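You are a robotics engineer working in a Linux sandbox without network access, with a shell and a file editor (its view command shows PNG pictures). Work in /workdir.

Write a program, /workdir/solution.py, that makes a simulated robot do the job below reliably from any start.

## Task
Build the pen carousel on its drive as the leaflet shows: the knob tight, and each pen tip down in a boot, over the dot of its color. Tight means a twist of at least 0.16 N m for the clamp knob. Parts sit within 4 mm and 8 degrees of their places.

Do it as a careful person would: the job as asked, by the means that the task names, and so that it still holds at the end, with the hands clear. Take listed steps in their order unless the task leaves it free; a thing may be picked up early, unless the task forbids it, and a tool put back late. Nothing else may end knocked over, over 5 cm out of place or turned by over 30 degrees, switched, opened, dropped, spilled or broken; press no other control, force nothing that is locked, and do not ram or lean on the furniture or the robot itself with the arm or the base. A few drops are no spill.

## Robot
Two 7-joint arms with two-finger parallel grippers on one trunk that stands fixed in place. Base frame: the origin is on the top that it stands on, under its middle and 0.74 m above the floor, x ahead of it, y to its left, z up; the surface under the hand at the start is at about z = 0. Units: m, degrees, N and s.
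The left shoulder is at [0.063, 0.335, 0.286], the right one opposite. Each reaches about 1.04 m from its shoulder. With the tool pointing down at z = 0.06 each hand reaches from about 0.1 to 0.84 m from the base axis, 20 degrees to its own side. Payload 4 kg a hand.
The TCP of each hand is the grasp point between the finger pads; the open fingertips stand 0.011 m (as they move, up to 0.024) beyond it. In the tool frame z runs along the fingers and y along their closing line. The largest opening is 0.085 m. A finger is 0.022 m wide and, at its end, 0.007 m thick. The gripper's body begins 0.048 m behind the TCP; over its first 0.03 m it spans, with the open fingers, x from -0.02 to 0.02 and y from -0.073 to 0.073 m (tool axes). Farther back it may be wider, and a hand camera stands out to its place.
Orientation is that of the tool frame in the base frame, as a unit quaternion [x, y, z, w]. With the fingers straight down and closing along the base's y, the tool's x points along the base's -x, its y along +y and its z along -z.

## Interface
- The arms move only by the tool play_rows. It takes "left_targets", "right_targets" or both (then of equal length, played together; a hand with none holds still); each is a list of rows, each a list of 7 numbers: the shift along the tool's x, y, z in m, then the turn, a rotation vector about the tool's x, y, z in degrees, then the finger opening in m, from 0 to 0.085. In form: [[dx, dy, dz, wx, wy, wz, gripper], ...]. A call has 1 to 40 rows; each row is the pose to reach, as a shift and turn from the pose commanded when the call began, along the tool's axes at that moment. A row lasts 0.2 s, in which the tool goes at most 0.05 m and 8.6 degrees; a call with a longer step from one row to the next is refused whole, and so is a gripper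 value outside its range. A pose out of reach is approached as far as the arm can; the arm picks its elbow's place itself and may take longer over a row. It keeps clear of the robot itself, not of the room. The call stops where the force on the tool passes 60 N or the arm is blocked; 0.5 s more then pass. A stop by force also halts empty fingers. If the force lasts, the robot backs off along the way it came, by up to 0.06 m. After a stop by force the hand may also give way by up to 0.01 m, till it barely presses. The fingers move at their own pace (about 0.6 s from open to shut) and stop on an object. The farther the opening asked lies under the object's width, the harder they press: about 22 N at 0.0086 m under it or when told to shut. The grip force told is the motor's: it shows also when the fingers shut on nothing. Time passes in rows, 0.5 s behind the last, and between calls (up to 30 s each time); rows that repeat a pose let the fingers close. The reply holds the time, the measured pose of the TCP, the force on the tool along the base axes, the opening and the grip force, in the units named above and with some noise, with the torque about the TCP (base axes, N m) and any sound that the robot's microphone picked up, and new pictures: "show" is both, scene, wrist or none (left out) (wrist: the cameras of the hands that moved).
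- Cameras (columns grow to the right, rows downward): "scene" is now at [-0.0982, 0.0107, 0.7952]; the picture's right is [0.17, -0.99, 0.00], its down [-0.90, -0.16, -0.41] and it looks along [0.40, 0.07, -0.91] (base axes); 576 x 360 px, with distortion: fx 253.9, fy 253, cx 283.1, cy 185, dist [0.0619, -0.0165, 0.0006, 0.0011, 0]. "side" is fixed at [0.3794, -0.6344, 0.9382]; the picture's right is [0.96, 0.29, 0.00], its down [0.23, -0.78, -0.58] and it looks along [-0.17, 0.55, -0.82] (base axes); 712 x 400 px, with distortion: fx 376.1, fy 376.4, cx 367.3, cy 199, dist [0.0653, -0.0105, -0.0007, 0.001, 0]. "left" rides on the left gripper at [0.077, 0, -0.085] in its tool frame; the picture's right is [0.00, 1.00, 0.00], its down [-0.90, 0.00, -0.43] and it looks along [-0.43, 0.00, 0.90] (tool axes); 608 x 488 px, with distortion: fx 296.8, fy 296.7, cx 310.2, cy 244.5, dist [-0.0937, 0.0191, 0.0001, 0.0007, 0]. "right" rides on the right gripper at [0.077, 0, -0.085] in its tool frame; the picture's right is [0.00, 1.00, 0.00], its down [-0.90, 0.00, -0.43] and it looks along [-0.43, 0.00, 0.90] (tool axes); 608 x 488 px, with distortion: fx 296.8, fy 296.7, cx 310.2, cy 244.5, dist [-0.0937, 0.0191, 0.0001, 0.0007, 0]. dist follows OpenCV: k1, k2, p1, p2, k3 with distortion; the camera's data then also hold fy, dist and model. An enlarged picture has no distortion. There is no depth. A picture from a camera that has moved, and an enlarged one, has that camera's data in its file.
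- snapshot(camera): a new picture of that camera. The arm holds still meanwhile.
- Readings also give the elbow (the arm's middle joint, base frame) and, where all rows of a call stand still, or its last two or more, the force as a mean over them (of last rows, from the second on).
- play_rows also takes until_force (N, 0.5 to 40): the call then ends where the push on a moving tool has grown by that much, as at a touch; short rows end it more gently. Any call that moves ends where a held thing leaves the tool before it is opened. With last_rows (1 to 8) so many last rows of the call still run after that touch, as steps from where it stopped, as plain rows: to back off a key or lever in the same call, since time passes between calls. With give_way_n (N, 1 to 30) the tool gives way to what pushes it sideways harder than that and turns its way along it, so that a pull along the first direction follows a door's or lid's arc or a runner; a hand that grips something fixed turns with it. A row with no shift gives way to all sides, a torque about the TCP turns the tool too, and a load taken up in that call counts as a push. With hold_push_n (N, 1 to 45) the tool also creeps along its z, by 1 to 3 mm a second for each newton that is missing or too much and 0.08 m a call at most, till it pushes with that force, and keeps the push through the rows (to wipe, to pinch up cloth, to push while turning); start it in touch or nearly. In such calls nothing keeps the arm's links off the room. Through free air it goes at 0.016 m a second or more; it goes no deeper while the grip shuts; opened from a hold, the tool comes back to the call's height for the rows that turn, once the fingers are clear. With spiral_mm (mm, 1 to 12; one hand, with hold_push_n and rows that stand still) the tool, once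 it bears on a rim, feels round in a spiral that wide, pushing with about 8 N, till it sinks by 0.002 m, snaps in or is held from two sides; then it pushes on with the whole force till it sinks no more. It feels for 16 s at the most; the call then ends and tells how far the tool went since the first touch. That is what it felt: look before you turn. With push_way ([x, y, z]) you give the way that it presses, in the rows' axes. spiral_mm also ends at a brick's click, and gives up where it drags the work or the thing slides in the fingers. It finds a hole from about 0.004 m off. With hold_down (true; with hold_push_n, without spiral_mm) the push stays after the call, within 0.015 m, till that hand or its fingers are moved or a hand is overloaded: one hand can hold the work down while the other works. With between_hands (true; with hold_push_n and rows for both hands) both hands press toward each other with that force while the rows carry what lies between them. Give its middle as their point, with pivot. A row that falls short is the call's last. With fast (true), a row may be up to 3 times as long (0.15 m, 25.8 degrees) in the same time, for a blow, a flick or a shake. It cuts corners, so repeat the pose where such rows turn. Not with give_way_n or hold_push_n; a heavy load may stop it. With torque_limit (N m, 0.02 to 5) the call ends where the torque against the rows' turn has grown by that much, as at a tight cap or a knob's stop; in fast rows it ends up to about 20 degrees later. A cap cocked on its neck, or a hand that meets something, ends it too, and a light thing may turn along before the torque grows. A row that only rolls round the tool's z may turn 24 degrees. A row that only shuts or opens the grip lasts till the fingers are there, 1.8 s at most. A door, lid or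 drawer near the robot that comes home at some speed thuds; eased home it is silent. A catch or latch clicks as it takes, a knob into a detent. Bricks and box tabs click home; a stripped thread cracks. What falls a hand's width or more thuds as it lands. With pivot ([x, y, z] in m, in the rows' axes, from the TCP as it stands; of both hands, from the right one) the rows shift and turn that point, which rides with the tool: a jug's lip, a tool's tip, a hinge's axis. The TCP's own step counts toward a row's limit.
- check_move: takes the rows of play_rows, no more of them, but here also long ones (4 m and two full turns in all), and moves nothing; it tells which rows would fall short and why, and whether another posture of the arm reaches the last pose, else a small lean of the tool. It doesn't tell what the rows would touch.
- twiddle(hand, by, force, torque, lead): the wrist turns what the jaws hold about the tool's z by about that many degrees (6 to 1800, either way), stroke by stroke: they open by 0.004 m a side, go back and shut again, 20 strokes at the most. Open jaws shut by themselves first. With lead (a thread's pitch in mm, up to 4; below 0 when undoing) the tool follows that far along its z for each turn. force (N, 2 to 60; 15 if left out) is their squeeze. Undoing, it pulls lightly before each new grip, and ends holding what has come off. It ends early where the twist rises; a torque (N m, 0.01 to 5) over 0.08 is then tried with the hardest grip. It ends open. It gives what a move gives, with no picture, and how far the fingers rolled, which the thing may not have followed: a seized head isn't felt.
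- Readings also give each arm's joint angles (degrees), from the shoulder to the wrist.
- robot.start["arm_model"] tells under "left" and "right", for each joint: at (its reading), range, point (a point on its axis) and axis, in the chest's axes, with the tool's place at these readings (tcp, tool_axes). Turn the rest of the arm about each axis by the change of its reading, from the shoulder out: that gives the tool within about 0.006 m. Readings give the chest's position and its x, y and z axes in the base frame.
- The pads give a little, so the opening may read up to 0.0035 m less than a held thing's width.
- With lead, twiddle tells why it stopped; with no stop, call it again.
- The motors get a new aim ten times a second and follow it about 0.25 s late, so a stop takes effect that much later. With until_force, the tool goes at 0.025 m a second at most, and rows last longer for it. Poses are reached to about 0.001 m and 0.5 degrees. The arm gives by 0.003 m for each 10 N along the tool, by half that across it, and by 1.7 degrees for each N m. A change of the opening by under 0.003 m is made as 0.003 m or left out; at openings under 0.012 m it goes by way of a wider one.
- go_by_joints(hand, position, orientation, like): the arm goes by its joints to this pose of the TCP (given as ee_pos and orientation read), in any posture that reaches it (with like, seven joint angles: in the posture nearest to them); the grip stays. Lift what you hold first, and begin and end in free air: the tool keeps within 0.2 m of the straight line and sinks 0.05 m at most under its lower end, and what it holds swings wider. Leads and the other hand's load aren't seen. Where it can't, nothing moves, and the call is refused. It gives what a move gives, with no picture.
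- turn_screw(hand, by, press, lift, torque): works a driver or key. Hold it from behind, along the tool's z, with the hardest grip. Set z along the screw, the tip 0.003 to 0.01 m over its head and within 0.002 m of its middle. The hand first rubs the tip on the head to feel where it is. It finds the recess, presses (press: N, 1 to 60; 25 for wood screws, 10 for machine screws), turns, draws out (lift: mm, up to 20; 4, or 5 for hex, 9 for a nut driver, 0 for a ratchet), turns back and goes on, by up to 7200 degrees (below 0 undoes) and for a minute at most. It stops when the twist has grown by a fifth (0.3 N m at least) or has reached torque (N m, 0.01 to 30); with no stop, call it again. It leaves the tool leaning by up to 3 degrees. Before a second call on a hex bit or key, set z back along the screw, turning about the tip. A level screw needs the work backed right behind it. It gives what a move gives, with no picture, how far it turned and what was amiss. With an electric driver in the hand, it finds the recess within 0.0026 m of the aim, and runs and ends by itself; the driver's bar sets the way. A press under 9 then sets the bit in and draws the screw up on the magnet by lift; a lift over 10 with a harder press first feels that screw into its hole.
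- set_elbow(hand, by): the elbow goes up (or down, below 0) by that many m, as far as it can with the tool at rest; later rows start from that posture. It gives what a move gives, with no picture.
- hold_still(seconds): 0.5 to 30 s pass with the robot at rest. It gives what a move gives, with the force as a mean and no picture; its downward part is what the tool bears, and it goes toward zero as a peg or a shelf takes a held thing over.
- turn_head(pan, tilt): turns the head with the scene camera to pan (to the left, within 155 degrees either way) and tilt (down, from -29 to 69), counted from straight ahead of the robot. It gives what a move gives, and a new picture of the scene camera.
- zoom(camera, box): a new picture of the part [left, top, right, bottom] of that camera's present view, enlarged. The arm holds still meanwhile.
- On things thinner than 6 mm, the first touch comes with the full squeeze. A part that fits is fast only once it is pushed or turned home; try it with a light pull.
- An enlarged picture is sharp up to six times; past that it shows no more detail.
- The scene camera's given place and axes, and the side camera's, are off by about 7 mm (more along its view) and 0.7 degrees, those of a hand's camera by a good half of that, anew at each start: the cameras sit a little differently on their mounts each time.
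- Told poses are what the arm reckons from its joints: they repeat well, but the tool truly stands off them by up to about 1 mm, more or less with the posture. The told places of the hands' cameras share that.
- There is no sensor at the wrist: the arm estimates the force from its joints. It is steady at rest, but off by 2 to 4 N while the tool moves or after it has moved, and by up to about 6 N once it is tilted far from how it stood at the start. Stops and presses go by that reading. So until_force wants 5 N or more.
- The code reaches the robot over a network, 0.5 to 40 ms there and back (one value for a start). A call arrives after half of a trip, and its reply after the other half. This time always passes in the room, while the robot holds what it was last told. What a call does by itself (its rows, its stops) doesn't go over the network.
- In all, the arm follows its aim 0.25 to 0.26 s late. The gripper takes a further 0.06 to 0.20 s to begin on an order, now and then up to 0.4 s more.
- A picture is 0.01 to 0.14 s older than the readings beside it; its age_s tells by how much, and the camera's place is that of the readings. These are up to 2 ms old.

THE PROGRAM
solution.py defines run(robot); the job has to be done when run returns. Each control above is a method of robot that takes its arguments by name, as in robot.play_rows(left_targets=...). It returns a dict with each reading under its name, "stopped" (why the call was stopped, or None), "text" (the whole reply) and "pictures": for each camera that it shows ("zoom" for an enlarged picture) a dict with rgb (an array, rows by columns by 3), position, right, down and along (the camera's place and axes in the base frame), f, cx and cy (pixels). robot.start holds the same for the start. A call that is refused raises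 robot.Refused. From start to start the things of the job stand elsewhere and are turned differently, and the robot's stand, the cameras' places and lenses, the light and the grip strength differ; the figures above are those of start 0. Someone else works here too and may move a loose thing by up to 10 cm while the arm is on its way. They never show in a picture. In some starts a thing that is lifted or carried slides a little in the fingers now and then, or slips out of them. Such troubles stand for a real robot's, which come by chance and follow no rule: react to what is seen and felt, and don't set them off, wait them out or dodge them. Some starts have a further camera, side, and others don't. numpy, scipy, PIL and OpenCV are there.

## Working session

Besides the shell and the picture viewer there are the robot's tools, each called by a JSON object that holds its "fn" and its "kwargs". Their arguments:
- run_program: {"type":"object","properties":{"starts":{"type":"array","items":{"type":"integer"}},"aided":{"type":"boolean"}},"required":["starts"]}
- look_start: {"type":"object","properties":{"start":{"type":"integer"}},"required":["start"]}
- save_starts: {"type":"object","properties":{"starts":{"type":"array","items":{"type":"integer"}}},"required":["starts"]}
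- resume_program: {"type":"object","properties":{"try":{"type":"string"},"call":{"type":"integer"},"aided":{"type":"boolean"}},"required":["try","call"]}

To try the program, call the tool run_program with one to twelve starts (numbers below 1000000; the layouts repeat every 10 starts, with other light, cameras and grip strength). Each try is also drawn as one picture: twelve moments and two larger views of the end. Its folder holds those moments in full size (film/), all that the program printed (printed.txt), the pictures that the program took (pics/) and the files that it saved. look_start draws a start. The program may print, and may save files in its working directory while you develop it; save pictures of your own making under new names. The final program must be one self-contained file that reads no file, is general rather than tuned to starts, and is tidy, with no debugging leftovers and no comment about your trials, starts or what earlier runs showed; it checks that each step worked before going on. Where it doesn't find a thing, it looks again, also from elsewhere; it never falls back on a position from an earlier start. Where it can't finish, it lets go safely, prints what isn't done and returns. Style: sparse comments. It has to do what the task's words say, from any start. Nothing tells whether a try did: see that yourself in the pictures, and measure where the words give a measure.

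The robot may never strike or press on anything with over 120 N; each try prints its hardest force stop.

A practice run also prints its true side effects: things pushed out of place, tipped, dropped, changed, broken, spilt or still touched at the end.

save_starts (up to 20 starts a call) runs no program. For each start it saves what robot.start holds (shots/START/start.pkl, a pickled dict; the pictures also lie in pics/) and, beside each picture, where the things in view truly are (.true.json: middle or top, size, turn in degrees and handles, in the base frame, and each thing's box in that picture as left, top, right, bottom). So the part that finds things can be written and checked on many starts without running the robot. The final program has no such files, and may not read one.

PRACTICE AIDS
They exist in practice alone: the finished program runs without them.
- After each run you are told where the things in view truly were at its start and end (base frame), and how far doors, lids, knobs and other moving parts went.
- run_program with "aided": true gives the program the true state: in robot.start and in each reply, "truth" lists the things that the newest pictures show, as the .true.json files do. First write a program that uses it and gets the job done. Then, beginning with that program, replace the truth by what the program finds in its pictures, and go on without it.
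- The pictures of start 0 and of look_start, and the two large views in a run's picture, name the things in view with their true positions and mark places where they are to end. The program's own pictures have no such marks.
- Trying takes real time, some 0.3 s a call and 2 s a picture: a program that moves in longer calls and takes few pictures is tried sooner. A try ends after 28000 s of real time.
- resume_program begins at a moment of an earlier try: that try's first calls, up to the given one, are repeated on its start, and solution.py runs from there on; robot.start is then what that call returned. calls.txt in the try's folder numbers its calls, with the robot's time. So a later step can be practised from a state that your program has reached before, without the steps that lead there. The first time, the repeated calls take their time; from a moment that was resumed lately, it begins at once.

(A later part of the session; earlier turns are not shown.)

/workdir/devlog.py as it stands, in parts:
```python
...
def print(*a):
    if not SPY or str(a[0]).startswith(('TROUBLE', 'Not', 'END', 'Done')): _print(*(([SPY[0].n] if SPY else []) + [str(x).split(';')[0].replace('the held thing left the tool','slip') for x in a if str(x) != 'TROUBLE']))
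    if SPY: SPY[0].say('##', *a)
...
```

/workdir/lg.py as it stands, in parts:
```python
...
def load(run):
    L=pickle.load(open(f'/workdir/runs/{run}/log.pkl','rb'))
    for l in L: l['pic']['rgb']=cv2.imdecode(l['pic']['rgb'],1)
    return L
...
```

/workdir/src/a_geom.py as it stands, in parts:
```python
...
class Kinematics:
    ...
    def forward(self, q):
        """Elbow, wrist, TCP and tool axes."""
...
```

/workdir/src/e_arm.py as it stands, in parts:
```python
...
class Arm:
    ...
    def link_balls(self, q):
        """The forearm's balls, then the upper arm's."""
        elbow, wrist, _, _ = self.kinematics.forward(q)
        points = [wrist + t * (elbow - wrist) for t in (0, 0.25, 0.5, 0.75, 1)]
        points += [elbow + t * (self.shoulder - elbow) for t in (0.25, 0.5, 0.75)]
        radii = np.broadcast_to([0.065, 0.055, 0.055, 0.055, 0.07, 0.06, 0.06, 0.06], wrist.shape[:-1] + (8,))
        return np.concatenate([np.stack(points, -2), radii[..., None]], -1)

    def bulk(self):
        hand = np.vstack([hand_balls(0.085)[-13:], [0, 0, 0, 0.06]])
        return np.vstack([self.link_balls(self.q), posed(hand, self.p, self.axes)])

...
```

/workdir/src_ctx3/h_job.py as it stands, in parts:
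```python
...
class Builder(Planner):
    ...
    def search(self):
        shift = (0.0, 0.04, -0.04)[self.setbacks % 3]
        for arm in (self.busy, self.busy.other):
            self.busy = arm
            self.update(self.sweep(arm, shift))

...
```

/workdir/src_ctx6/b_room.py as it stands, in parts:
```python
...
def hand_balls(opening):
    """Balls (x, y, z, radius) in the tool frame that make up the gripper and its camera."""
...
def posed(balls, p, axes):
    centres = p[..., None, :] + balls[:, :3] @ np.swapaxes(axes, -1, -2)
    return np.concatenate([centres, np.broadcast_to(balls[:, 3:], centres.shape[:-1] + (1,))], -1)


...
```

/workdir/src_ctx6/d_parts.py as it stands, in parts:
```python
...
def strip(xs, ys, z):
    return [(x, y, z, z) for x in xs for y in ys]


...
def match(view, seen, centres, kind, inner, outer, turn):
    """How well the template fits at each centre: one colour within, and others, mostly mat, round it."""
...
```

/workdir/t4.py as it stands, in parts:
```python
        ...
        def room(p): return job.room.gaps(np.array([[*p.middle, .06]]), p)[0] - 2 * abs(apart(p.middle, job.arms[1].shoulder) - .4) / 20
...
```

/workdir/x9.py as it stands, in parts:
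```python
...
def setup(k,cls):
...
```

```bash
cd /workdir && ls runs | tail -15; grep -h -o "row.\{0,220\}" runs/027_start*/trace.txt | grep -v "^rows" | sed 's/[0-9.]\+/N/g' | sort | uniq -c | sort -rn | head -12; grep -n -B3 -A3 "approached as far" runs/027_start97/trace.txt | cut -c1-420 | head -24
```

```text
022_start89
023_start84
024_start84
025_start84
026_start84
027_start84
027_start90
027_start91
027_start92
027_start93
027_start95
027_start96
027_start97
027_start98
027_start99
      9 row N (row N: the arm would meet the robot's body; short by N m and N degrees)
      6 row N (right hand): the held thing left the tool; the commanded pose is now the measured one
      3 row N (right hand): the force on the tool changed by as much as was asked; the commanded pose now lies on the row's line, as far along as the tool got
      2 row N (row N: the arm would meet the other arm; short by N m and N degrees)
      2 row N (right hand): it sank and bears again, or is held from two sides; the commanded pose is now the measured one the right tool went since the first touch: [-N, -N, N]
      2 row N (right hand): it sank and bears again, or is held from two sides; the commanded pose is now the measured one the right tool went since the first touch: [-N, -N, -N]
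      2 row N (left hand): the held thing left the tool; the commanded pose is now the measured one
      1 rown pen, fit the red pen, fit the black penN
      1 row N (right hand): it sank and bears again, or is held from two sides; the commanded pose is now the measured one the right tool went since the first touch: [N, N, -N]
      1 row N (right hand): it sank and bears again, or is held from two sides; the commanded pose is now the measured one the right tool went since the first touch: [-N, N, -N]
      1 row N (left hand): it sank and bears again, or is held from two sides; the commanded pose is now the measured one the left tool went since the first touch: [N, N, N]
587-##    track pen [-0.6598 -1.3098  0.    ] 0.94 0.94  
588-##    colour 1 [2.83 0.25 0.7  0.83 1.36 1.27 2.58 4.62]
589-## take pen 1 left cost 10.2 [ 0.1472 -0.3525  0.0082] 0.0164 0.0234 0
590:430 play l 1131+3.6 [ 0.1557 -0.3371  0.0807] q [ 77  53   0  67 -14  48 -40] F [-0.7, 2.6, -0.6] w 0.0232 0.1 (2, [-0.1, 11.1, 51.8, 23.4])   left hand out of reach, approached as far as the arm can: row 2 (row 2: the arm would meet the robot's body; short by 0.018 m and 0.0 degrees)
591-431 play l 1133+2.1 [ 0.1556 -0.3371  0.0451] q [ 77  56  -1  68 -14  44 -39] F [2.8, 0.7, -0.6] w 0.0232 0.1 (8, [0.0, -9.6, 33.6, 23.4]) {'until_force': 10} 
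592-## TROUBLE the fingers met something at the orange pen
593-432 play l 1135+1.9 [ 0.1596 -0.3291  0.1764] q [ 77  46   0  63 -13  59 -43] F [0.5, 1.6, -1.0] w 0.0232 0.0 (7, [0.3, 27.8, -127.8, 23.4])  
--
614-##    track pen [0.1318 0.0006 0.    ] 0.92 0.92  
615-##    colour 1 [2.77 0.33 0.65 0.89 1.33 1.21 2.64 4.69]
616-## take pen 1 left cost 10.2 [ 0.1445 -0.3597  0.0082] 0.012 0.019 0
617:447 play l 1166+3.5 [ 0.1621 -0.3551  0.0727] q [ 76  56  -2  62 -12  50 -43] F [1.9, 1.6, -0.1] w 0.0186 0.0 (2, [0.1, 9.7, 50.9, 19.0])   left hand out of reach, approached as far as the arm can: row 2 (row 2: the arm would meet the robot's body; short by 0.009 m and 0.0 degrees)
618-448 play l 1168+2.1 [ 0.1624 -0.3541  0.0373] q [ 74  59  -7  64  -6  46 -46] F [1.6, 3.7, -0.6] w 0.0186 0.0 (8, [0.0, -9.6, 33.6, 19.0]) {'until_force': 10} 
619-## TROUBLE the fingers met something at the orange pen
620-449 play l 1170+1.9 [ 0.1635 -0.3506  0.1683] q [ 74  50  -7  57  -6  61 -48] F [-0.7, 3.7, -1.1] w 0.0186 0.1 (7, [-0.1, 31.8, -126.0, 19.0])  
--
623-##    track pen [-0.1708 -0.1331  0.    ] 0.92 0.92  
624-##    colour 1 [2.82 0.28 0.67 0.85 1.33 1.26 2.59 4.64]
625-## take pen 1 left cost 12.3 [ 0.1443 -0.3598  0.0082] 0.012 0.019 0
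626:452 play l 1180+3.6 [ 0.1623 -0.3546  0.0719] q [ 77  56   0  63 -13  50 -42] F [0.1, 1.4, 1.2] w 0.0186 0.1 (2, [-0.1, 9.8, 51.4, 19.0])   left hand out of reach, approached as far as the arm can: row 2 (row 2: the arm would meet the robot's body; short by 0.008 m and 0.0 degrees)
627-453 play l 1182+2.1 [ 0.1621 -0.355   0.0376] q [ 77  59  -1  64 -14  46 -41] F [1.0, 1.6, -0.3] w 0.0186 0.0 (8, [0.0, -9.6, 33.6, 19.0]) {'until_force': 10} 
628-## TROUBLE the fingers met something at the orange pen
629-454 play l 1184+2.0 [ 0.1645 -0.3514  0.1666] q [ 77  50   0  57 -12  61 -45] F [2.5, 1.1, 0.2] w 0.0186 0.1 (7, [0.1, 32.5, -125.8, 19.0])  
--
```

```bash
cd /workdir && grep -h REFUSED runs/027_start*/trace.txt | sed 's/.*})//' | sed 's/[0-9.]\+/N/g' | sort | uniq -c | sort -rn | head; grep -c REFUSED runs/027_start*/trace.txt; grep -h REFUSED runs/027_start91/trace.txt | sed 's/, .like.*//' | uniq -c | sort -rn | head -8
```

```text
    105    REFUSED go_by_joints {'position': array([ N, -N  ,  N]), 'like': array([ N,  N, -N,  N,  N,  N,  -N ])} it found no way there; nothing moved
     67    REFUSED go_by_joints {'position': array([ N, -N  ,  N]), 'like': array([ N,  N, -N,  N ,  N,  N  ,  -N ])} it found no way there; nothing moved
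     18    REFUSED go_by_joints {'position': array([ N, -N,  N]), 'like': array([  N,  N, -N, N, -N,  N, -N])} it found no way there; nothing moved
     16    REFUSED go_by_joints {'position': array([ N , -N ,  N]), 'like': array([ N,  N,   N   , N , -N,  N , -N])} it found no way there; nothing moved
      8    REFUSED go_by_joints {'position': array([ N, -N,  N]), 'like': array([ N,  N,   N   ,  N, -N,  N, -N])} it found no way there; nothing moved
      8    REFUSED go_by_joints {'position': array([ N, -N ,  N ]), 'like': array([ N   ,  N,   N   , N,  -N   ,  N,   N   ])} it found no way there; nothing moved
      7    REFUSED go_by_joints {'position': array([N, N , N]), 'like': array([ N,  N,  -N   , N, -N,  N, -N])} it found no way there; nothing moved
      7    REFUSED go_by_joints {'position': array([N , N, N ]), 'like': array([ N   ,  N,   N   , N,  -N   ,  N,  -N   ])} it found no way there; nothing moved
      6    REFUSED go_by_joints {'position': array([N, N, N]), 'like': array([ N,  N,  -N   , N,   N,  N, -N])} it found no way there; nothing moved
      6    REFUSED go_by_joints {'position': array([N, N, N]), 'like': array([ N,  N ,  -N   , N,   N,  N, -N])} it found no way there; nothing moved
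runs/027_start84/trace.txt:4
runs/027_start90/trace.txt:5
runs/027_start91/trace.txt:355
runs/027_start92/trace.txt:2
runs/027_start93/trace.txt:1
runs/027_start95/trace.txt:14
runs/027_start96/trace.txt:0
runs/027_start97/trace.txt:11
runs/027_start98/trace.txt:0
runs/027_start99/trace.txt:139
     40    REFUSED go_by_joints {'position': array([ 0.021, -0.2  ,  0.111])
      7    REFUSED go_by_joints {'position': array([ 0.346, -0.165,  0.3  ])
      5    REFUSED go_by_joints {'position': array([ 0.346, -0.165,  0.3  ])
      5    REFUSED go_by_joints {'position': array([ 0.346, -0.165,  0.3  ])
      3    REFUSED go_by_joints {'position': array([ 0.372, -0.15 ,  0.17 ])
      3    REFUSED go_by_joints {'position': array([ 0.334, -0.069,  0.164])
      3    REFUSED go_by_joints {'position': array([ 0.27 , -0.03 ,  0.214])
      2    REFUSED go_by_joints {'position': array([0.318, 0.091, 0.201])
```

```bash
cd /workdir && grep -n "take pen 1\|TROUBLE\|nudge\|approached as far\|## lay\|seat Seat(kind='pen', dot=1" runs/027_start97/trace.txt | cut -c1-150,230-330 | sed -n 1,50p; grep -l "approached as far" runs/02[27]_start*/trace.txt
```

```text
233:## lay [0.15   0.09   0.0101] cost 2.0
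376:## lay [0.36   0.12   0.0089] cost 2.6
402:## lay [0.42   0.15   0.0089] cost 2.5
460:## lay [0.36   0.15   0.0089] cost 2.2
499:## nudge 0 right cost 8.4 [ 0.1899 -0.4226  0.0082] 0.015 [-0.018   0.0004  0.    ] [ 0.2206 -0.4356  0.0332] -30
515:## nudge 0 right cost 8.4 [ 0.1761 -0.4206  0.0082] 0.015 [-0.0179  0.0018  0.    ] [ 0.2057 -0.4359  0.0332] -30
531:## nudge 0 right cost 8.2 [ 0.1625 -0.4182  0.0082] 0.015 [-0.0177  0.0031  0.    ] [ 0.191  -0.4356  0.0287] -30
552:## lay [ 0.39   -0.33    0.0089] cost 3.3
589:## take pen 1 left cost 10.2 [ 0.1472 -0.3525  0.0082] 0.0164 0.0234 0
590:430 play l 1131+3.6 [ 0.1557 -0.3371  0.0807] q [ 77  53   0  67 -14  48 -40] F [-0.7, 2.6, -0.6] w 0.0232 0.1 (2, [-0.1, 11.1, 51.8, 23.4])   lefuld meet the robot's body; short by 0.018 m and 0.0 degrees)
592:## TROUBLE the fingers met something at the orange pen
602:## nudge 1 left cost 9.5 [ 0.1479 -0.3541  0.0082] 0.005 [-0.0038 -0.0071  0.    ] [ 0.1566 -0.3377  0.0332] -30
616:## take pen 1 left cost 10.2 [ 0.1445 -0.3597  0.0082] 0.012 0.019 0
617:447 play l 1166+3.5 [ 0.1621 -0.3551  0.0727] q [ 76  56  -2  62 -12  50 -43] F [1.9, 1.6, -0.1] w 0.0186 0.0 (2, [0.1, 9.7, 50.9, 19.0])   left h meet the robot's body; short by 0.009 m and 0.0 degrees)
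619:## TROUBLE the fingers met something at the orange pen
625:## take pen 1 left cost 12.3 [ 0.1443 -0.3598  0.0082] 0.012 0.019 0
626:452 play l 1180+3.6 [ 0.1623 -0.3546  0.0719] q [ 77  56   0  63 -13  50 -42] F [0.1, 1.4, 1.2] w 0.0186 0.1 (2, [-0.1, 9.8, 51.4, 19.0])   left h meet the robot's body; short by 0.008 m and 0.0 degrees)
628:## TROUBLE the fingers met something at the orange pen
636:## nudge 1 right cost 8.9 [ 0.1425 -0.3578  0.0082] 0.005 [0.0037 0.0071 0.    ] [ 0.1448 -0.3796  0.0287] -30
652:## take pen 1 left cost 13.5 [ 0.1468 -0.3553  0.0082] 0.0164 0.0234 0
653:471 play l 1221+3.3 [ 0.1581 -0.3427  0.0775] q [ 76  54  -1  66 -14  49 -40] F [0.2, 1.4, 0.5] w 0.0228 0.2 (2, [-10.8, 10.8, 52.0, 23.4])   leftld meet the robot's body; short by 0.015 m and 0.0 degrees)
655:## TROUBLE the fingers met something at the orange pen
663:## nudge 1 right cost 10.7 [ 0.1466 -0.3564  0.0082] 0.01 [-0.0063 -0.0114  0.    ] [ 0.1583 -0.3353  0.0316] 45
679:## take pen 1 left cost 13.6 [ 0.1419 -0.3649  0.0082] 0.012 0.019 0
680:490 play l 1270+3.0 [ 0.1618 -0.3573  0.0782] q [ 76  56  -1  61 -13  52 -41] F [3.3, 3.9, -0.2] w 0.0186 0.0 (2, [-0.0, 8.4, 50.4, 19.0])   left d meet the robot's body; short by 0.015 m and 0.0 degrees)
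682:## TROUBLE the fingers met something at the orange pen
690:## nudge 1 right cost 9.5 [ 0.1401 -0.3629  0.0082] 0.01 [-0.0063 -0.0114  0.    ] [ 0.1596 -0.3529  0.0332] -30
706:## take pen 1 left cost 13.4 [ 0.136  -0.3744  0.0082] 0.012 0.019 0
707:509 play l 1314+2.4 [ 0.1633 -0.3719  0.0747] q [ 77  58   0  58 -12  52 -46] F [0.1, 3.4, -1.0] w 0.0186 0.0 (2, [2.0, 10.9, 51.3, 19.0])   left d meet the robot's body; short by 0.01 m and 0.0 degrees)
709:## TROUBLE the fingers met something at the orange pen
718:## nudge 1 right cost 7.9 [ 0.1385 -0.3692  0.0082] 0.005 [0.0034 0.0072 0.    ] [ 0.1258 -0.3962  0.0271] -45
733:## nudge 1 right cost 8.6 [ 0.1396 -0.3668  0.0082] 0.015 [0.008  0.0161 0.    ] [ 0.1425 -0.3885  0.0287] -30
755:## nudge 1 right cost 8.9 [ 0.1418 -0.3541  0.0082] 0.015 [0.0043 0.0175 0.    ] [ 0.1494 -0.3747  0.0287] -30
784:## take pen 1 left cost 10.8 [ 0.1462 -0.3358  0.0082] 0.012 0.016 0
785:567 play l 1448+3.1 [ 0.1625 -0.3273  0.0704] q [ 66  54 -23  72  17  42 -75] F [1.6, 3.1, -2.8] w 0.016 0.1 (2, [-0.1, 9.7, 55.7, 16.0])   left h meet the robot's body; short by 0.008 m and 0.0 degrees)
787:## TROUBLE the fingers met something at the orange pen
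788:569 play l 1452+1.9 [ 0.1645 -0.324   0.1595] q [ 65  48 -26  68  16  53 -75] F [2.4, 1.0, -2.2] w 0.016 0.0 (7, [0.1, 33.3, -127.8, 16.0])   leftld meet the other arm; short by 0.008 m and 0.0 degrees)
793:## take pen 1 left cost 12.8 [ 0.1462 -0.3358  0.0082] 0.012 0.016 0
794:572 play l 1460+3.1 [ 0.1625 -0.3271  0.0709] q [ 66  54 -23  72  17  42 -75] F [1.3, 2.3, -1.7] w 0.016 0.1 (2, [-0.0, 9.6, 51.4, 16.0])   left h meet the robot's body; short by 0.009 m and 0.0 degrees)
796:## TROUBLE the fingers met something at the orange pen
802:## take pen 1 left cost 14.8 [ 0.1463 -0.336   0.0082] 0.012 0.016 0
803:577 play l 1471+2.8 [ 0.1633 -0.3274  0.0698] q [ 66  54 -23  72  18  42 -76] F [2.3, 2.9, -1.0] w 0.016 0.0 (2, [0.2, 9.8, 51.4, 16.0])   left hameet the robot's body; short by 0.009 m and 0.0 degrees)
805:## TROUBLE the fingers met something at the orange pen
806:579 play l 1475+2.1 [ 0.1639 -0.3233  0.1634] q [ 65  47 -26  68  16  53 -75] F [-0.1, 2.7, -0.8] w 0.016 0.1 (7, [-0.0, 32.5, -128.0, 16.0])   leould meet the other arm; short by 0.005 m and 0.0 degrees)
811:## take pen 1 left cost 10.5 [ 0.1467 -0.3285  0.0082] 0.012 0.019 0
816:## lay [0.42   0.09   0.0089] cost 1.3
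828:## take pen 1 left cost 0.8 [0.4241 0.0919 0.0082] 0.012 0.024 45
842:##    seat Seat(kind='pen', dot=1) fall 3.4 cost 0.3 [-0.0582 -0.1983  0.4398]
867:## lay [0.33   0.12   0.0089] cost 4.0
911:## lay [ 0.42   -0.42    0.0089] cost 3.4
runs/022_start87/trace.txt
runs/027_start97/trace.txt
```

```bash
cd /workdir && cat > q1.py <<'E'
from x9 import *
import re,glob
job=setup(7,Planner)
def parse(l):
    m=re.match(r'(\d+) (\w+) ([lr]) \S+ \[([^\]]*)\] q \[([^\]]*)\].* w (\S+)',l)
    return m and (m[3],np.array(m[4].split(),float),np.array(m[5].split(),float),float(m[6]))
rows=[]
for f in glob.glob('runs/0[12]*/trace.txt'):
    for l in open(f):
        r=parse(l)
        if not r: continue
        arm=job.arms[r[0]=='r']; _,_,p,axes=arm.kinematics.forward(r[2]); p=r[1]
        for name,c in (('other',arm.other.shoulder),('own',arm.shoulder),('mast',np.zeros(3))):
            pts=p-np.outer([0,.05,.1,.15,.2,.25],axes[:,2]); d=np.hypot(*(pts-c)[:,:2].T)
            if d.min()<.14: rows.append((name,"robot's body" in l,d,pts[:,2],f[5:16],l.split()[0],r[0],axes[:,0],axes[:,1]))
for name in ('other','own','mast'):
    R=[r for r in rows if r[0]==name]
    print(name,len(R))
    for r in [r for r in R if r[1]]: print('  STOP',r[4:7],r[2].round(3),r[3][[0,5]].round(3),r[7].round(2))
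    for k in (0,1,2,3,4):
        r=min((r for r in R if not r[1]),key=lambda r:r[2][k],default=None)
        if r: print('  free',k,r[4:7],r[2].round(3),r[3][[0,5]].round(3),r[7].round(2))
E
python q1.py
```

```text
other 184
  STOP ('027_start97', '430', 'l') [0.096 0.102 0.11  0.119 0.129 0.139] [0.081 0.32 ] [ 0.88 -0.48  0.01]
  STOP ('027_start97', '447', 'l') [0.105 0.11  0.116 0.123 0.132 0.141] [0.073 0.312] [ 0.89 -0.46 -0.  ]
  STOP ('027_start97', '452', 'l') [0.105 0.109 0.115 0.121 0.129 0.137] [0.072 0.313] [ 0.89 -0.46 -0.  ]
  STOP ('027_start97', '471', 'l') [0.099 0.105 0.113 0.122 0.132 0.142] [0.078 0.317] [ 0.88 -0.48 -0.01]
  STOP ('027_start97', '490', 'l') [0.105 0.11  0.116 0.123 0.131 0.141] [0.078 0.318] [ 0.88 -0.48 -0.01]
  STOP ('027_start97', '509', 'l') [0.112 0.113 0.116 0.12  0.126 0.133] [0.075 0.315] [ 0.91 -0.42  0.  ]
  STOP ('027_start97', '567', 'l') [0.103 0.107 0.113 0.121 0.13  0.139] [0.07 0.31] [ 0.97 -0.24  0.  ]
  STOP ('027_start97', '572', 'l') [0.103 0.107 0.113 0.121 0.13  0.139] [0.071 0.31 ] [ 0.97 -0.24  0.  ]
  STOP ('027_start97', '577', 'l') [0.103 0.107 0.113 0.12  0.128 0.137] [0.07 0.31] [ 0.97 -0.23  0.01]
  STOP ('022_start87', '330', 'l') [0.095 0.102 0.109 0.118 0.128 0.139] [0.083 0.322] [ 0.88 -0.48  0.01]
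  STOP ('022_start87', '335', 'l') [0.096 0.101 0.108 0.117 0.126 0.135] [0.083 0.324] [ 0.89 -0.46  0.01]
  free 0 ('027_start99', '326', 'l') [0.091 0.118 0.149 0.181 0.213 0.246] [0.193 0.376] [ 0.88 -0.39  0.29]
  free 1 ('022_start87', '331', 'l') [0.095 0.102 0.109 0.118 0.128 0.139] [0.048 0.287] [ 0.87 -0.49  0.01]
  free 2 ('022_start87', '336', 'l') [0.096 0.102 0.109 0.117 0.127 0.137] [0.048 0.288] [ 0.88 -0.47  0.01]
  free 3 ('022_start87', '336', 'l') [0.096 0.102 0.109 0.117 0.127 0.137] [0.048 0.288] [ 0.88 -0.47  0.01]
  free 4 ('022_start87', '336', 'l') [0.096 0.102 0.109 0.117 0.127 0.137] [0.048 0.288] [ 0.88 -0.47  0.01]
own 230
  free 0 ('015_start50', '137', 'l') [0.077 0.084 0.092 0.099 0.107 0.115] [0.34  0.586] [ 0.99 -0.02 -0.16]
  free 1 ('015_start50', '137', 'l') [0.077 0.084 0.092 0.099 0.107 0.115] [0.34  0.586] [ 0.99 -0.02 -0.16]
  free 2 ('027_start97', '552', 'r') [0.086 0.086 0.086 0.086 0.086 0.086] [0.28 0.53] [ 0.99 -0.14  0.  ]
  free 3 ('027_start97', '552', 'r') [0.086 0.086 0.086 0.086 0.086 0.086] [0.28 0.53] [ 0.99 -0.14  0.  ]
  free 4 ('027_start97', '552', 'r') [0.086 0.086 0.086 0.086 0.086 0.086] [0.28 0.53] [ 0.99 -0.14  0.  ]
mast 403
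  free 0 ('027_start91', '378', 'l') [0.094 0.106 0.123 0.144 0.167 0.192] [0.121 0.327] [-0.42 -0.9   0.09]
  free 1 ('027_start91', '378', 'l') [0.094 0.106 0.123 0.144 0.167 0.192] [0.121 0.327] [-0.42 -0.9   0.09]
  free 2 ('022_start84', '1143', 'r') [0.097 0.108 0.12  0.132 0.144 0.156] [0.164 0.406] [ 0.97  0.01 -0.25]
  free 3 ('022_start87', '595', 'r') [0.17  0.145 0.13  0.126 0.136 0.157] [0.152 0.292] [-0.36  0.43 -0.83]
  free 4 ('022_start87', '594', 'r') [0.223 0.19  0.161 0.139 0.126 0.127] [0.14  0.279] [-0.36  0.42 -0.83]
```

```bash
cd /workdir && python - <<'E'
import re
for run in ('027_start91','027_start99'):
    out=[];prev=None;n=0
    for l in open(f'runs/{run}/trace.txt'):
        if 'REFUSED' in l:
            n+=1; last=re.search(r"array\(\[([^\]]*)\]",l)[1]
            if n==1: first=last
        else:
            if n>=3 or (n and out and out[-1][0]==int(prev.split()[0])-1 if prev and prev[0].isdigit() else False):
                out.append((int(prev.split()[0]) if prev[0].isdigit() else 0,'%s | x%d %s .. %s'%(prev[:85].strip(),n,first,last)))
            n=0
            if l[0].isdigit() and 'zoom' not in l: prev=l
    print(run,len(out))
    for o in out[:5]+out[-12:]: print('  ',o[1])
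E
```

```text
027_start91 63
   469 go_b r 1046+1.2 [0.3094 0.1884 0.083 ] q [ 67  49 -26 108 -84 -56  40] F [-3.9, - | x3  0.27 , -0.03 ,  0.214 ..  0.372, -0.15 ,  0.17 
   470 go_b r 1047+1.3 [0.3655 0.2116 0.0929] q [ 62  49 -24 101 -85 -52  49] F [-4.8, - | x2  0.27 , -0.03 ,  0.214 ..  0.372, -0.15 ,  0.17 
   471 go_b r 1048+0.9 [0.3649 0.2115 0.1176] q [ 61  47 -26 100 -88 -53  53] F [-3.6, - | x2  0.27 , -0.03 ,  0.214 ..  0.372, -0.15 ,  0.17 
   472 go_b r 1049+1.1 [0.3651 0.2113 0.0932] q [ 62  50 -25 101 -84 -52  49] F [-4.4, - | x1  0.372, -0.15 ,  0.17  ..  0.372, -0.15 ,  0.17 
   473 go_b r 1050+1.1 [0.3658 0.2095 0.0566] q [ 62  54 -23 102 -80 -52  43] F [-4.5, - | x2  0.372, -0.15 ,  0.17  ..  0.27 , -0.03 ,  0.249
   520 go_b r 1112+0.8 [0.3657 0.2142 0.0889] q [ 62  50 -24 100 -85 -52  48] F [-4.7, - | x2  0.334, -0.069,  0.164 ..  0.27 , -0.03 ,  0.214
   521 go_b r 1112+0.8 [0.3658 0.214  0.0892] q [ 62  50 -24 101 -84 -52  48] F [-4.2, - | x2  0.334, -0.069,  0.164 ..  0.27 , -0.03 ,  0.214
   522 go_b r 1113+0.8 [0.3657 0.2149 0.0878] q [ 62  50 -24 100 -84 -52  48] F [-3.7, - | x2  0.334, -0.069,  0.164 ..  0.27 , -0.03 ,  0.214
   523 go_b r 1114+0.9 [0.3656 0.2138 0.089 ] q [ 62  50 -24 100 -85 -51  49] F [-3.5, - | x2  0.334, -0.069,  0.164 ..  0.27 , -0.03 ,  0.214
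   524 go_b r 1115+0.7 [0.3656 0.2138 0.0888] q [ 62  50 -24 100 -85 -51  49] F [-3.6, - | x2  0.334, -0.069,  0.164 ..  0.27 , -0.03 ,  0.214
   525 go_b r 1116+1.1 [0.3648 0.2144 0.1131] q [ 62  47 -25 100 -88 -52  52] F [-2.8, - | x1  0.334, -0.069,  0.164 ..  0.334, -0.069,  0.164
   526 go_b r 1117+0.8 [0.3652 0.2143 0.1135] q [ 62  47 -25 100 -88 -52  52] F [-2.7, - | x1  0.334, -0.069,  0.164 ..  0.334, -0.069,  0.164
   527 go_b r 1118+0.8 [0.3664 0.2141 0.1146] q [ 62  47 -25 100 -88 -52  52] F [-2.8, - | x3  0.334, -0.069,  0.164 ..  0.366, -0.021,  0.12 
   528 go_b r 1119+1.7 [0.3005 0.207  0.0879] q [ 65  53 -34  96 -94 -67  39] F [-1.2, - | x3  0.334, -0.069,  0.164 .. 0.328, 0.165, 0.196
   529 go_b r 1121+1.5 [0.31   0.1927 0.0786] q [ 67  49 -25 107 -84 -55  40] F [-3.4, - | x3  0.27 , -0.03 ,  0.214 .. 0.144, 0.044, 0.175
   530 go_b r 1122+0.8 [0.3106 0.1914 0.0784] q [ 67  49 -25 107 -84 -55  40] F [-3.6, - | x3  0.27 , -0.03 ,  0.214 .. 0.144, 0.044, 0.175
   531 go_b r 1123+1.8 [0.4162 0.1696 0.0863] q [ 56  46 -18 102 -91 -39  27] F [-3.9, - | x9  0.27 , -0.03 ,  0.214 .. 0.177, 0.087, 0.205
027_start99 34
   292 go_b l 698+1.4 [ 0.3431 -0.2605  0.0829] q [ 64  52 -23  97 -82 -47  53] F [0.9, | x7 0.354, 0.02 , 0.187 .. 0.354, 0.02 , 0.247
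   293 go_b l 699+1.4 [ 0.396  -0.2877  0.057 ] q [ 61  57 -21  89 -82 -43  59] F [1.3, | x5  0.365, -0.058,  0.188 ..  0.365, -0.058,  0.223
   294 go_b l 700+1.3 [ 0.3976 -0.2884  0.0932] q [ 60  53 -22  88 -87 -43  65] F [2.5, | x4 0.37 , 0.149, 0.17  .. 0.37 , 0.149, 0.17 
   295 go_b l 701+0.8 [ 0.3974 -0.2885  0.0936] q [ 61  53 -22  88 -87 -43  65] F [2.0, | x9 0.37 , 0.149, 0.17  .. 0.238, 0.018, 0.17 
   296 go_b l 703+1.6 [ 0.3437 -0.2611  0.0829] q [ 64  52 -24  97 -82 -48  53] F [4.4, | x8  0.365, -0.058,  0.223 .. 0.37 , 0.149, 0.17 
   314 go_b l 722+1.1 [ 0.3435 -0.2618  0.0834] q [ 65  52 -23  97 -82 -47  53] F [2.6, | x3 0.344, 0.164, 0.3   .. 0.344, 0.164, 0.3  
   315 go_b l 724+1.4 [ 0.3981 -0.2887  0.0932] q [ 61  54 -22  88 -86 -43  65] F [1.9, | x1 0.344, 0.164, 0.3   .. 0.344, 0.164, 0.3  
   316 go_b l 725+0.7 [ 0.3977 -0.2885  0.093 ] q [ 61  54 -22  88 -86 -43  65] F [1.9, | x1 0.344, 0.164, 0.3   .. 0.344, 0.164, 0.3  
   317 go_b l 726+1.0 [ 0.3952 -0.2882  0.0571] q [ 62  57 -21  89 -81 -43  59] F [1.6, | x1 0.344, 0.164, 0.3   .. 0.344, 0.164, 0.3  
   318 go_b l 727+1.0 [ 0.3983 -0.2886  0.0945] q [ 61  53 -22  88 -87 -43  65] F [3.1, | x2 0.344, 0.164, 0.3   .. 0.344, 0.164, 0.3  
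   319 go_b l 727+0.8 [ 0.3978 -0.2888  0.0938] q [ 61  53 -22  88 -86 -43  65] F [3.1, | x2 0.344, 0.164, 0.3   .. 0.344, 0.164, 0.3  
   320 go_b l 729+1.7 [ 0.3431 -0.2645  0.0796] q [ 65  52 -22  96 -83 -46  53] F [2.7, | x1 0.354, 0.02 , 0.187 .. 0.354, 0.02 , 0.187
   321 go_b l 730+0.8 [ 0.3434 -0.2646  0.0796] q [ 65  52 -22  96 -83 -46  53] F [2.6, | x1 0.354, 0.02 , 0.187 .. 0.354, 0.02 , 0.187
   322 go_b l 731+0.8 [ 0.3431 -0.2654  0.0796] q [ 66  52 -22  96 -82 -47  53] F [3.1, | x4 0.354, 0.02 , 0.187 ..  0.405, -0.254,  0.208
   323 go_b l 732+1.1 [ 0.3431 -0.2645  0.0793] q [ 65  52 -22  96 -83 -46  53] F [3.8, | x4 0.354, 0.02 , 0.212 .. 0.37 , 0.149, 0.17 
   324 go_b l 733+0.9 [ 0.3432 -0.2644  0.0792] q [ 65  52 -22  96 -83 -46  53] F [3.8, | x6 0.354, 0.02 , 0.212 .. 0.37 , 0.149, 0.17 
   325 go_b l 735+2.6 [ 0.4638 -0.2562  0.0579] q [ 55  54 -15  88 -89 -28  39] F [1.2, | x6  0.365, -0.058,  0.187 ..  0.248, -0.289,  0.126
```

```bash
cd /workdir && cat > q2.py <<'E'
from x9 import *
import re,glob
job=setup(1,Planner); job.room.parts=[]
def feats(arm,a,b,qo):
    q=np.linspace(a,b,30); e,w,p,axes=arm.kinematics.forward(q)
    way=p[-1]-p[0]; al=np.clip((p-p[0])@way/(way@way+1e-9),0,1)
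    astray=np.linalg.norm(p-p[0]-al[:,None]*way,axis=1).max(); sink=min(p[0,2],p[-1,2])-p[:,2].min()
    o=arm.other; o.q=qo; _,_,o.p,o.axes=o.kinematics.forward(qo); rest=o.bulk()
    balls=np.concatenate([arm.link_balls(q),posed(np.vstack([hand_balls(0.04)[-7:],[0,0,-0.03,0.07]]),p,axes)],-2)
    bet=(np.linalg.norm(balls[...,None,:3]-rest[:,:3],axis=-1)-balls[...,3:]-rest[:,3]).min()
    mast=min((np.hypot(balls[...,0],balls[...,1])-balls[...,3]).min(),.3)
    base=(np.hypot(*np.moveaxis(balls[...,:2]-o.shoulder[:2],-1,0))-balls[...,3]).min()
    tiltmax=np.degrees(np.arccos(-axes[:,2,2])); over=tiltmax.max()-max(tiltmax[0],tiltmax[-1])
    return [astray,sink,bet,mast,base,w[:,2].min(),a[5]*b[5]<0,np.abs(a-b).max(),tiltmax.max(),over,p[:,2].max()-max(p[0,2],p[-1,2])]
A,R=[],[]
for f in sorted(glob.glob('runs/027*/trace.txt')):
    Q={}
    for l in open(f):
        m=re.match(r'(\d+) (\w+) ([lr]) \S+ \[([^\]]*)\] q \[([^\]]*)\]',l)
        if m:
            q=np.array(m[5].split(),float); h=m[3]
            if m[2]=='go_b' and len(Q)==2: A.append(feats(job.arms[h=='r'],Q[h],q,Q['l' if h=='r' else 'r']))
            Q[h]=q
        elif 'REFUSED' in l and len(Q)==2:
            pos,like=[np.array(x.split(','),float) for x in re.findall(r"array\(\[([^\]]*)\]",l)]
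            hh=min('lr',key=lambda h:np.linalg.norm(job.arms[h=='r'].kinematics.forward(like)[2]-pos))
            R.append(feats(job.arms[hh=='r'],Q[hh],like,Q['l' if hh=='r' else 'r']))
A,R=np.array(A,float),np.array(R,float); print(len(A),len(R))
for k,n in enumerate('astray sink other mast base wristz flip dq tilt over up'.split()):
    print(n.ljust(7),np.percentile(A[:,k],[0,1,10,50,90,99,100]).round(3),np.percentile(R[:,k],[0,10,30,50,70,90,100]).round(3))
np.savez('v/legs.npz',A=A,R=R)
E
python q2.py
```

```text
1719 531
astray  [0.    0.    0.    0.008 0.06  0.14  0.169] [0.001 0.015 0.049 0.075 0.095 0.143 0.168]
sink    [0.    0.    0.    0.    0.004 0.028 0.036] [0.    0.    0.    0.    0.    0.001 0.032]
other   [0.005 0.023 0.076 0.258 0.476 0.567 0.629] [0.012 0.015 0.022 0.088 0.104 0.143 0.394]
mast    [0.038 0.063 0.089 0.173 0.277 0.3   0.3  ] [0.038 0.078 0.082 0.124 0.135 0.153 0.266]
base    [0.026 0.044 0.131 0.34  0.575 0.63  0.686] [0.047 0.064 0.066 0.145 0.155 0.211 0.475]
wristz  [0.23  0.249 0.305 0.417 0.54  0.653 0.712] [0.255 0.275 0.299 0.313 0.405 0.422 0.446]
flip    [0. 0. 0. 0. 0. 1. 1.] [0. 0. 0. 1. 1. 1. 1.]
dq      [  0.     0.18   5.    34.   101.   158.82 193.  ] [ 28.85   64.393  99.398 113.103 128.204 156.56  196.694]
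tilt    [nan nan nan nan nan nan nan] [ 0.258  7.712 35.339 45.01  47.367 50.59  70.04 ]
over    [nan nan nan nan nan nan nan] [ 0.     0.     0.     0.089  3.21   6.22  10.903]
up      [0.    0.    0.    0.    0.    0.004 0.085] [0.    0.    0.    0.    0.    0.    0.029]/workdir/q2.py:13: RuntimeWarning: invalid value encountered in arccos
  tiltmax=np.degrees(np.arccos(-axes[:,2,2])); over=tiltmax.max()-max(tiltmax[0],tiltmax[-1])
```

```bash
cd /workdir && python - <<'E'
import numpy as np
z=np.load('v/legs.npz'); A,R=z['A'],z['R']
np.set_printoptions(precision=3,suppress=True,linewidth=200)
for fl in (0,1):
    for lo,hi in ((0,.03),(.03,.06),(.06,.12),(.12,.2),(.2,1)):
        a=(A[:,6]==fl)&(A[:,2]>=lo)&(A[:,2]<hi); r=(R[:,6]==fl)&(R[:,2]>=lo)&(R[:,2]<hi)
        print('flip',fl,'other',lo,hi,'acc',a.sum(),'ref',r.sum())
print(R[(R[:,6]==0)&(R[:,2]>.06)][::6])
print(A[A[:,6]==1][::4])
E
```

```text
flip 0 other 0 0.03 acc 46 ref 172
flip 0 other 0.03 0.06 acc 92 ref 0
flip 0 other 0.06 0.12 acc 236 ref 5
flip 0 other 0.12 0.2 acc 228 ref 4
flip 0 other 0.2 1 acc 1085 ref 7
flip 1 other 0 0.03 acc 0 ref 0
flip 1 other 0.03 0.06 acc 0 ref 33
flip 1 other 0.06 0.12 acc 6 ref 228
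flip 1 other 0.12 0.2 acc 8 ref 74
flip 1 other 0.2 1 acc 18 ref 8
[[  0.075   0.      0.394   0.223   0.469   0.308   0.    167.338  53.67    6.57    0.   ]
 [  0.022   0.      0.114   0.075   0.162   0.255   0.    119.068  56.421   0.      0.   ]
 [  0.02    0.      0.143   0.173   0.223   0.322   0.     41.611  39.113   0.197   0.001]]
[[  0.158   0.007   0.425   0.265   0.561   0.303   1.    101.     45.035   0.      0.   ]
 [  0.068   0.      0.38    0.25    0.493   0.353   1.     72.     35.344   0.      0.   ]
 [  0.061   0.      0.113   0.081   0.211   0.3     1.    103.     44.938   0.      0.   ]
 [  0.103   0.      0.323   0.188   0.343   0.405   1.    110.     44.003   0.      0.   ]
 [  0.049   0.      0.299   0.243   0.354   0.306   1.     51.     44.857   0.      0.   ]
 [  0.015   0.001   0.189   0.077   0.275   0.303   1.     84.     45.088   0.      0.   ]
 [  0.038   0.003   0.249   0.153   0.318   0.304   1.    140.     44.512   0.      0.   ]
 [  0.112   0.      0.268   0.135   0.344   0.245   1.    111.     57.001   0.      0.   ]]
```

```bash
cd /workdir && cat >> q2.py <<'E'
E
sed -e 's/A.append(feats(job.arms\[h==.r.\],Q\[h\],q,Q\[.l. if h==.r. else .r.\]))/A.append((f[8:16],m[1],h,Q[h],q))/' -e 's/R.append(feats(.*/R.append((f[8:16],"",hh,Q[hh],like))/' -e '/^A,R=np.array/,$d' q2.py > q3.py && cat >> q3.py <<'E'
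for name,X,st in (('acc',A,1),('ref',R,24)):
    for x in [x for x in X if x[3][5]*x[4][5]<0][::st]: print(name,*x[:3],x[3].astype(int),x[4].round().astype(int))
E
python q3.py
```

```text
acc _start84 333 r [ 20  -4   6 115  -8  56  30] [-48  38   0 140  90 -45  -4]
acc _start84 335 r [-48  38   0 140  90 -45  -4] [ -1  29   0 110   0  42  43]
acc _start84 382 r [ -1  17  -1 114   0  48 -50] [ 52  38   2 136 -86 -43   8]
acc _start84 388 r [ 44  36   6 134 -78 -38  13] [ 59  17  -1 114   0  49  50]
acc _start84 399 r [ 32   1  -3 131  17  40  28] [-39  27  -1 141  85 -32 -20]
acc _start84 401 r [-39  27  -1 141  85 -32 -20] [ -4  29  -1 108   1  42  28]
acc _start90 480 r [ -1  17   0 114   0  49  50] [ 73  43   1 115 -66 -30  30]
acc _start90 486 r [ 72  45   7 104 -77 -22  43] [ 59  17  -1 114   0  49 100]
acc _start91 460 r [ 29  17  -1 114   0  49  50] [ 59  47 -30 116 -72 -54  38]
acc _start91 533 r [ 47  34 -38 122 -67 -22 -20] [ 38   1  -5 139 -74  28 -65]
acc _start91 551 l [ 20  -7  -1 106  -3  69  -7] [ 64  41   0 122 -14 -28   5]
acc _start91 557 l [ 65  43   3 110 -15 -18   7] [ 33  10   2 122 -46  43 -41]
acc _start91 598 l [ 0 -2  0 92  0 91  0] [ 51  16  -1 139   0 -19  -8]
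acc _start91 605 l [ 57  47  -1 121   2 -45   0] [ 72  25  -2 100  19  57  33]
acc _start92 322 r [  6   0 -36  98  36  18  13] [  5  48 -57 128  94 -30 -16]
acc _start92 330 r [  6  49 -55 126  95 -30 -16] [  3   2 -39  98  37  17  12]
acc _start95 428 l [ 27   7 -14 124  58  16 -25] [ 32  44  -2 110  87 -35 -38]
acc _start95 442 l [ 35  50  -7 104  80 -28 -36] [ 28   7 -12 124  59  15 -25]
acc _start96 487 r [-14   1   8  88   0  90  22] [ 68  29   2 136 -56 -23  22]
acc _start96 493 r [ 67  31   6 128 -58 -18  28] [ 59  17  -1 114   1  48  49]
acc _start97 308 r [ 28  17  -2 114   1  48  49] [ 75  40   1 126 -59 -36  17]
acc _start97 318 r [ 72  40   6 118 -58 -27  24] [ 30  17   0 114   0  48   0]
acc _start97 344 r [ 36   5  -7 132 -13  17  13] [ 30  36 -36 130 -44 -24  53]
acc _start97 350 r [ 36  37 -28 121 -52 -17  60] [ 35  21   0 116 -36  39  -8]
acc _start97 770 r [ 23  25 -50 113  24  53 125] [ 19  39  -3 130  76 -39 -15]
acc _start97 777 r [ 25  45  -6 124  66 -35 -12] [ 58  17  -2 114   1  49 -50]
acc _start98 371 r [43 29  0 89 -1 76 -3] [ 23  24 -16 129  54  -1  -4]
acc _start98 379 r [ 24  25 -16 129  53  -1  -4] [ 55  22  -3 104  14  56  45]
acc _start99 256 r [  7   3 -61 138  49  19 111] [  4  59  42 130  90 -92   1]
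acc _start99 263 r [   9   16   -1  139   85  -28 -117] [ 18  11   0 130 -55  30 -25]
acc _start99 286 l [ 28  17  -2 114   1  48  -1] [ 63  51 -25  98 -82 -48  53]
acc _start99 327 l [ 56  31 -31 112 -74  -4  28] [  1  30 -13 116 -67  45 -34]
ref _start90  r [ 72  45   7 104 -77 -22  43] [ 60  17   0 114   0  49  50]
ref _start91  r [ 65  49 -28 108 -83 -58  40] [ 46  15   0 118 -28  34 -75]
ref _start91  r [ 61  47 -26 101 -88 -52  52] [  30   17    0  114    0   48 -100]
ref _start91  r [ 62  50 -25 101 -85 -53  49] [ 60  17   0 114   0  48 100]
ref _start91  r [ 59  48 -30 116 -71 -54  37] [ 46   6   0 104 -18  56 -89]
ref _start91  r [ 61  50 -26 101 -84 -53  48] [  30    4    0  104    0   72 -100]
ref _start91  r [ 62  54 -24 101 -79 -52  43] [ 45   9 -27 139 -64   6 -14]
ref _start91  r [ 67  49 -25 107 -84 -55  40] [ 26  10   0 128 -51  47 -64]
ref _start95  l [ 36  50  -6 104  80 -28 -37] [71 25  0 93 20 63 54]
ref _start99  l [ 61  57 -21  89 -82 -43  59] [ 30  17   0 114   0  48   0]
ref _start99  l [ 64  52 -24  97 -82 -48  53] [  30   17    0  114    0   48 -100]
ref _start99  l [ 65  52 -23  97 -82 -47  53] [ 60  17   0 114   0  48  50]
ref _start99  l [ 61  53 -22  88 -87 -43  65] [ 65  35   0  90  26  31 -77]
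ref _start99  l [ 65  52 -23  97 -82 -47  53] [  30    4    0  104    0   72 -100]
ref _start99  l [ 65  52 -22  96 -83 -46  53] [ 30  37 -27 102 -40  21 -13]
```

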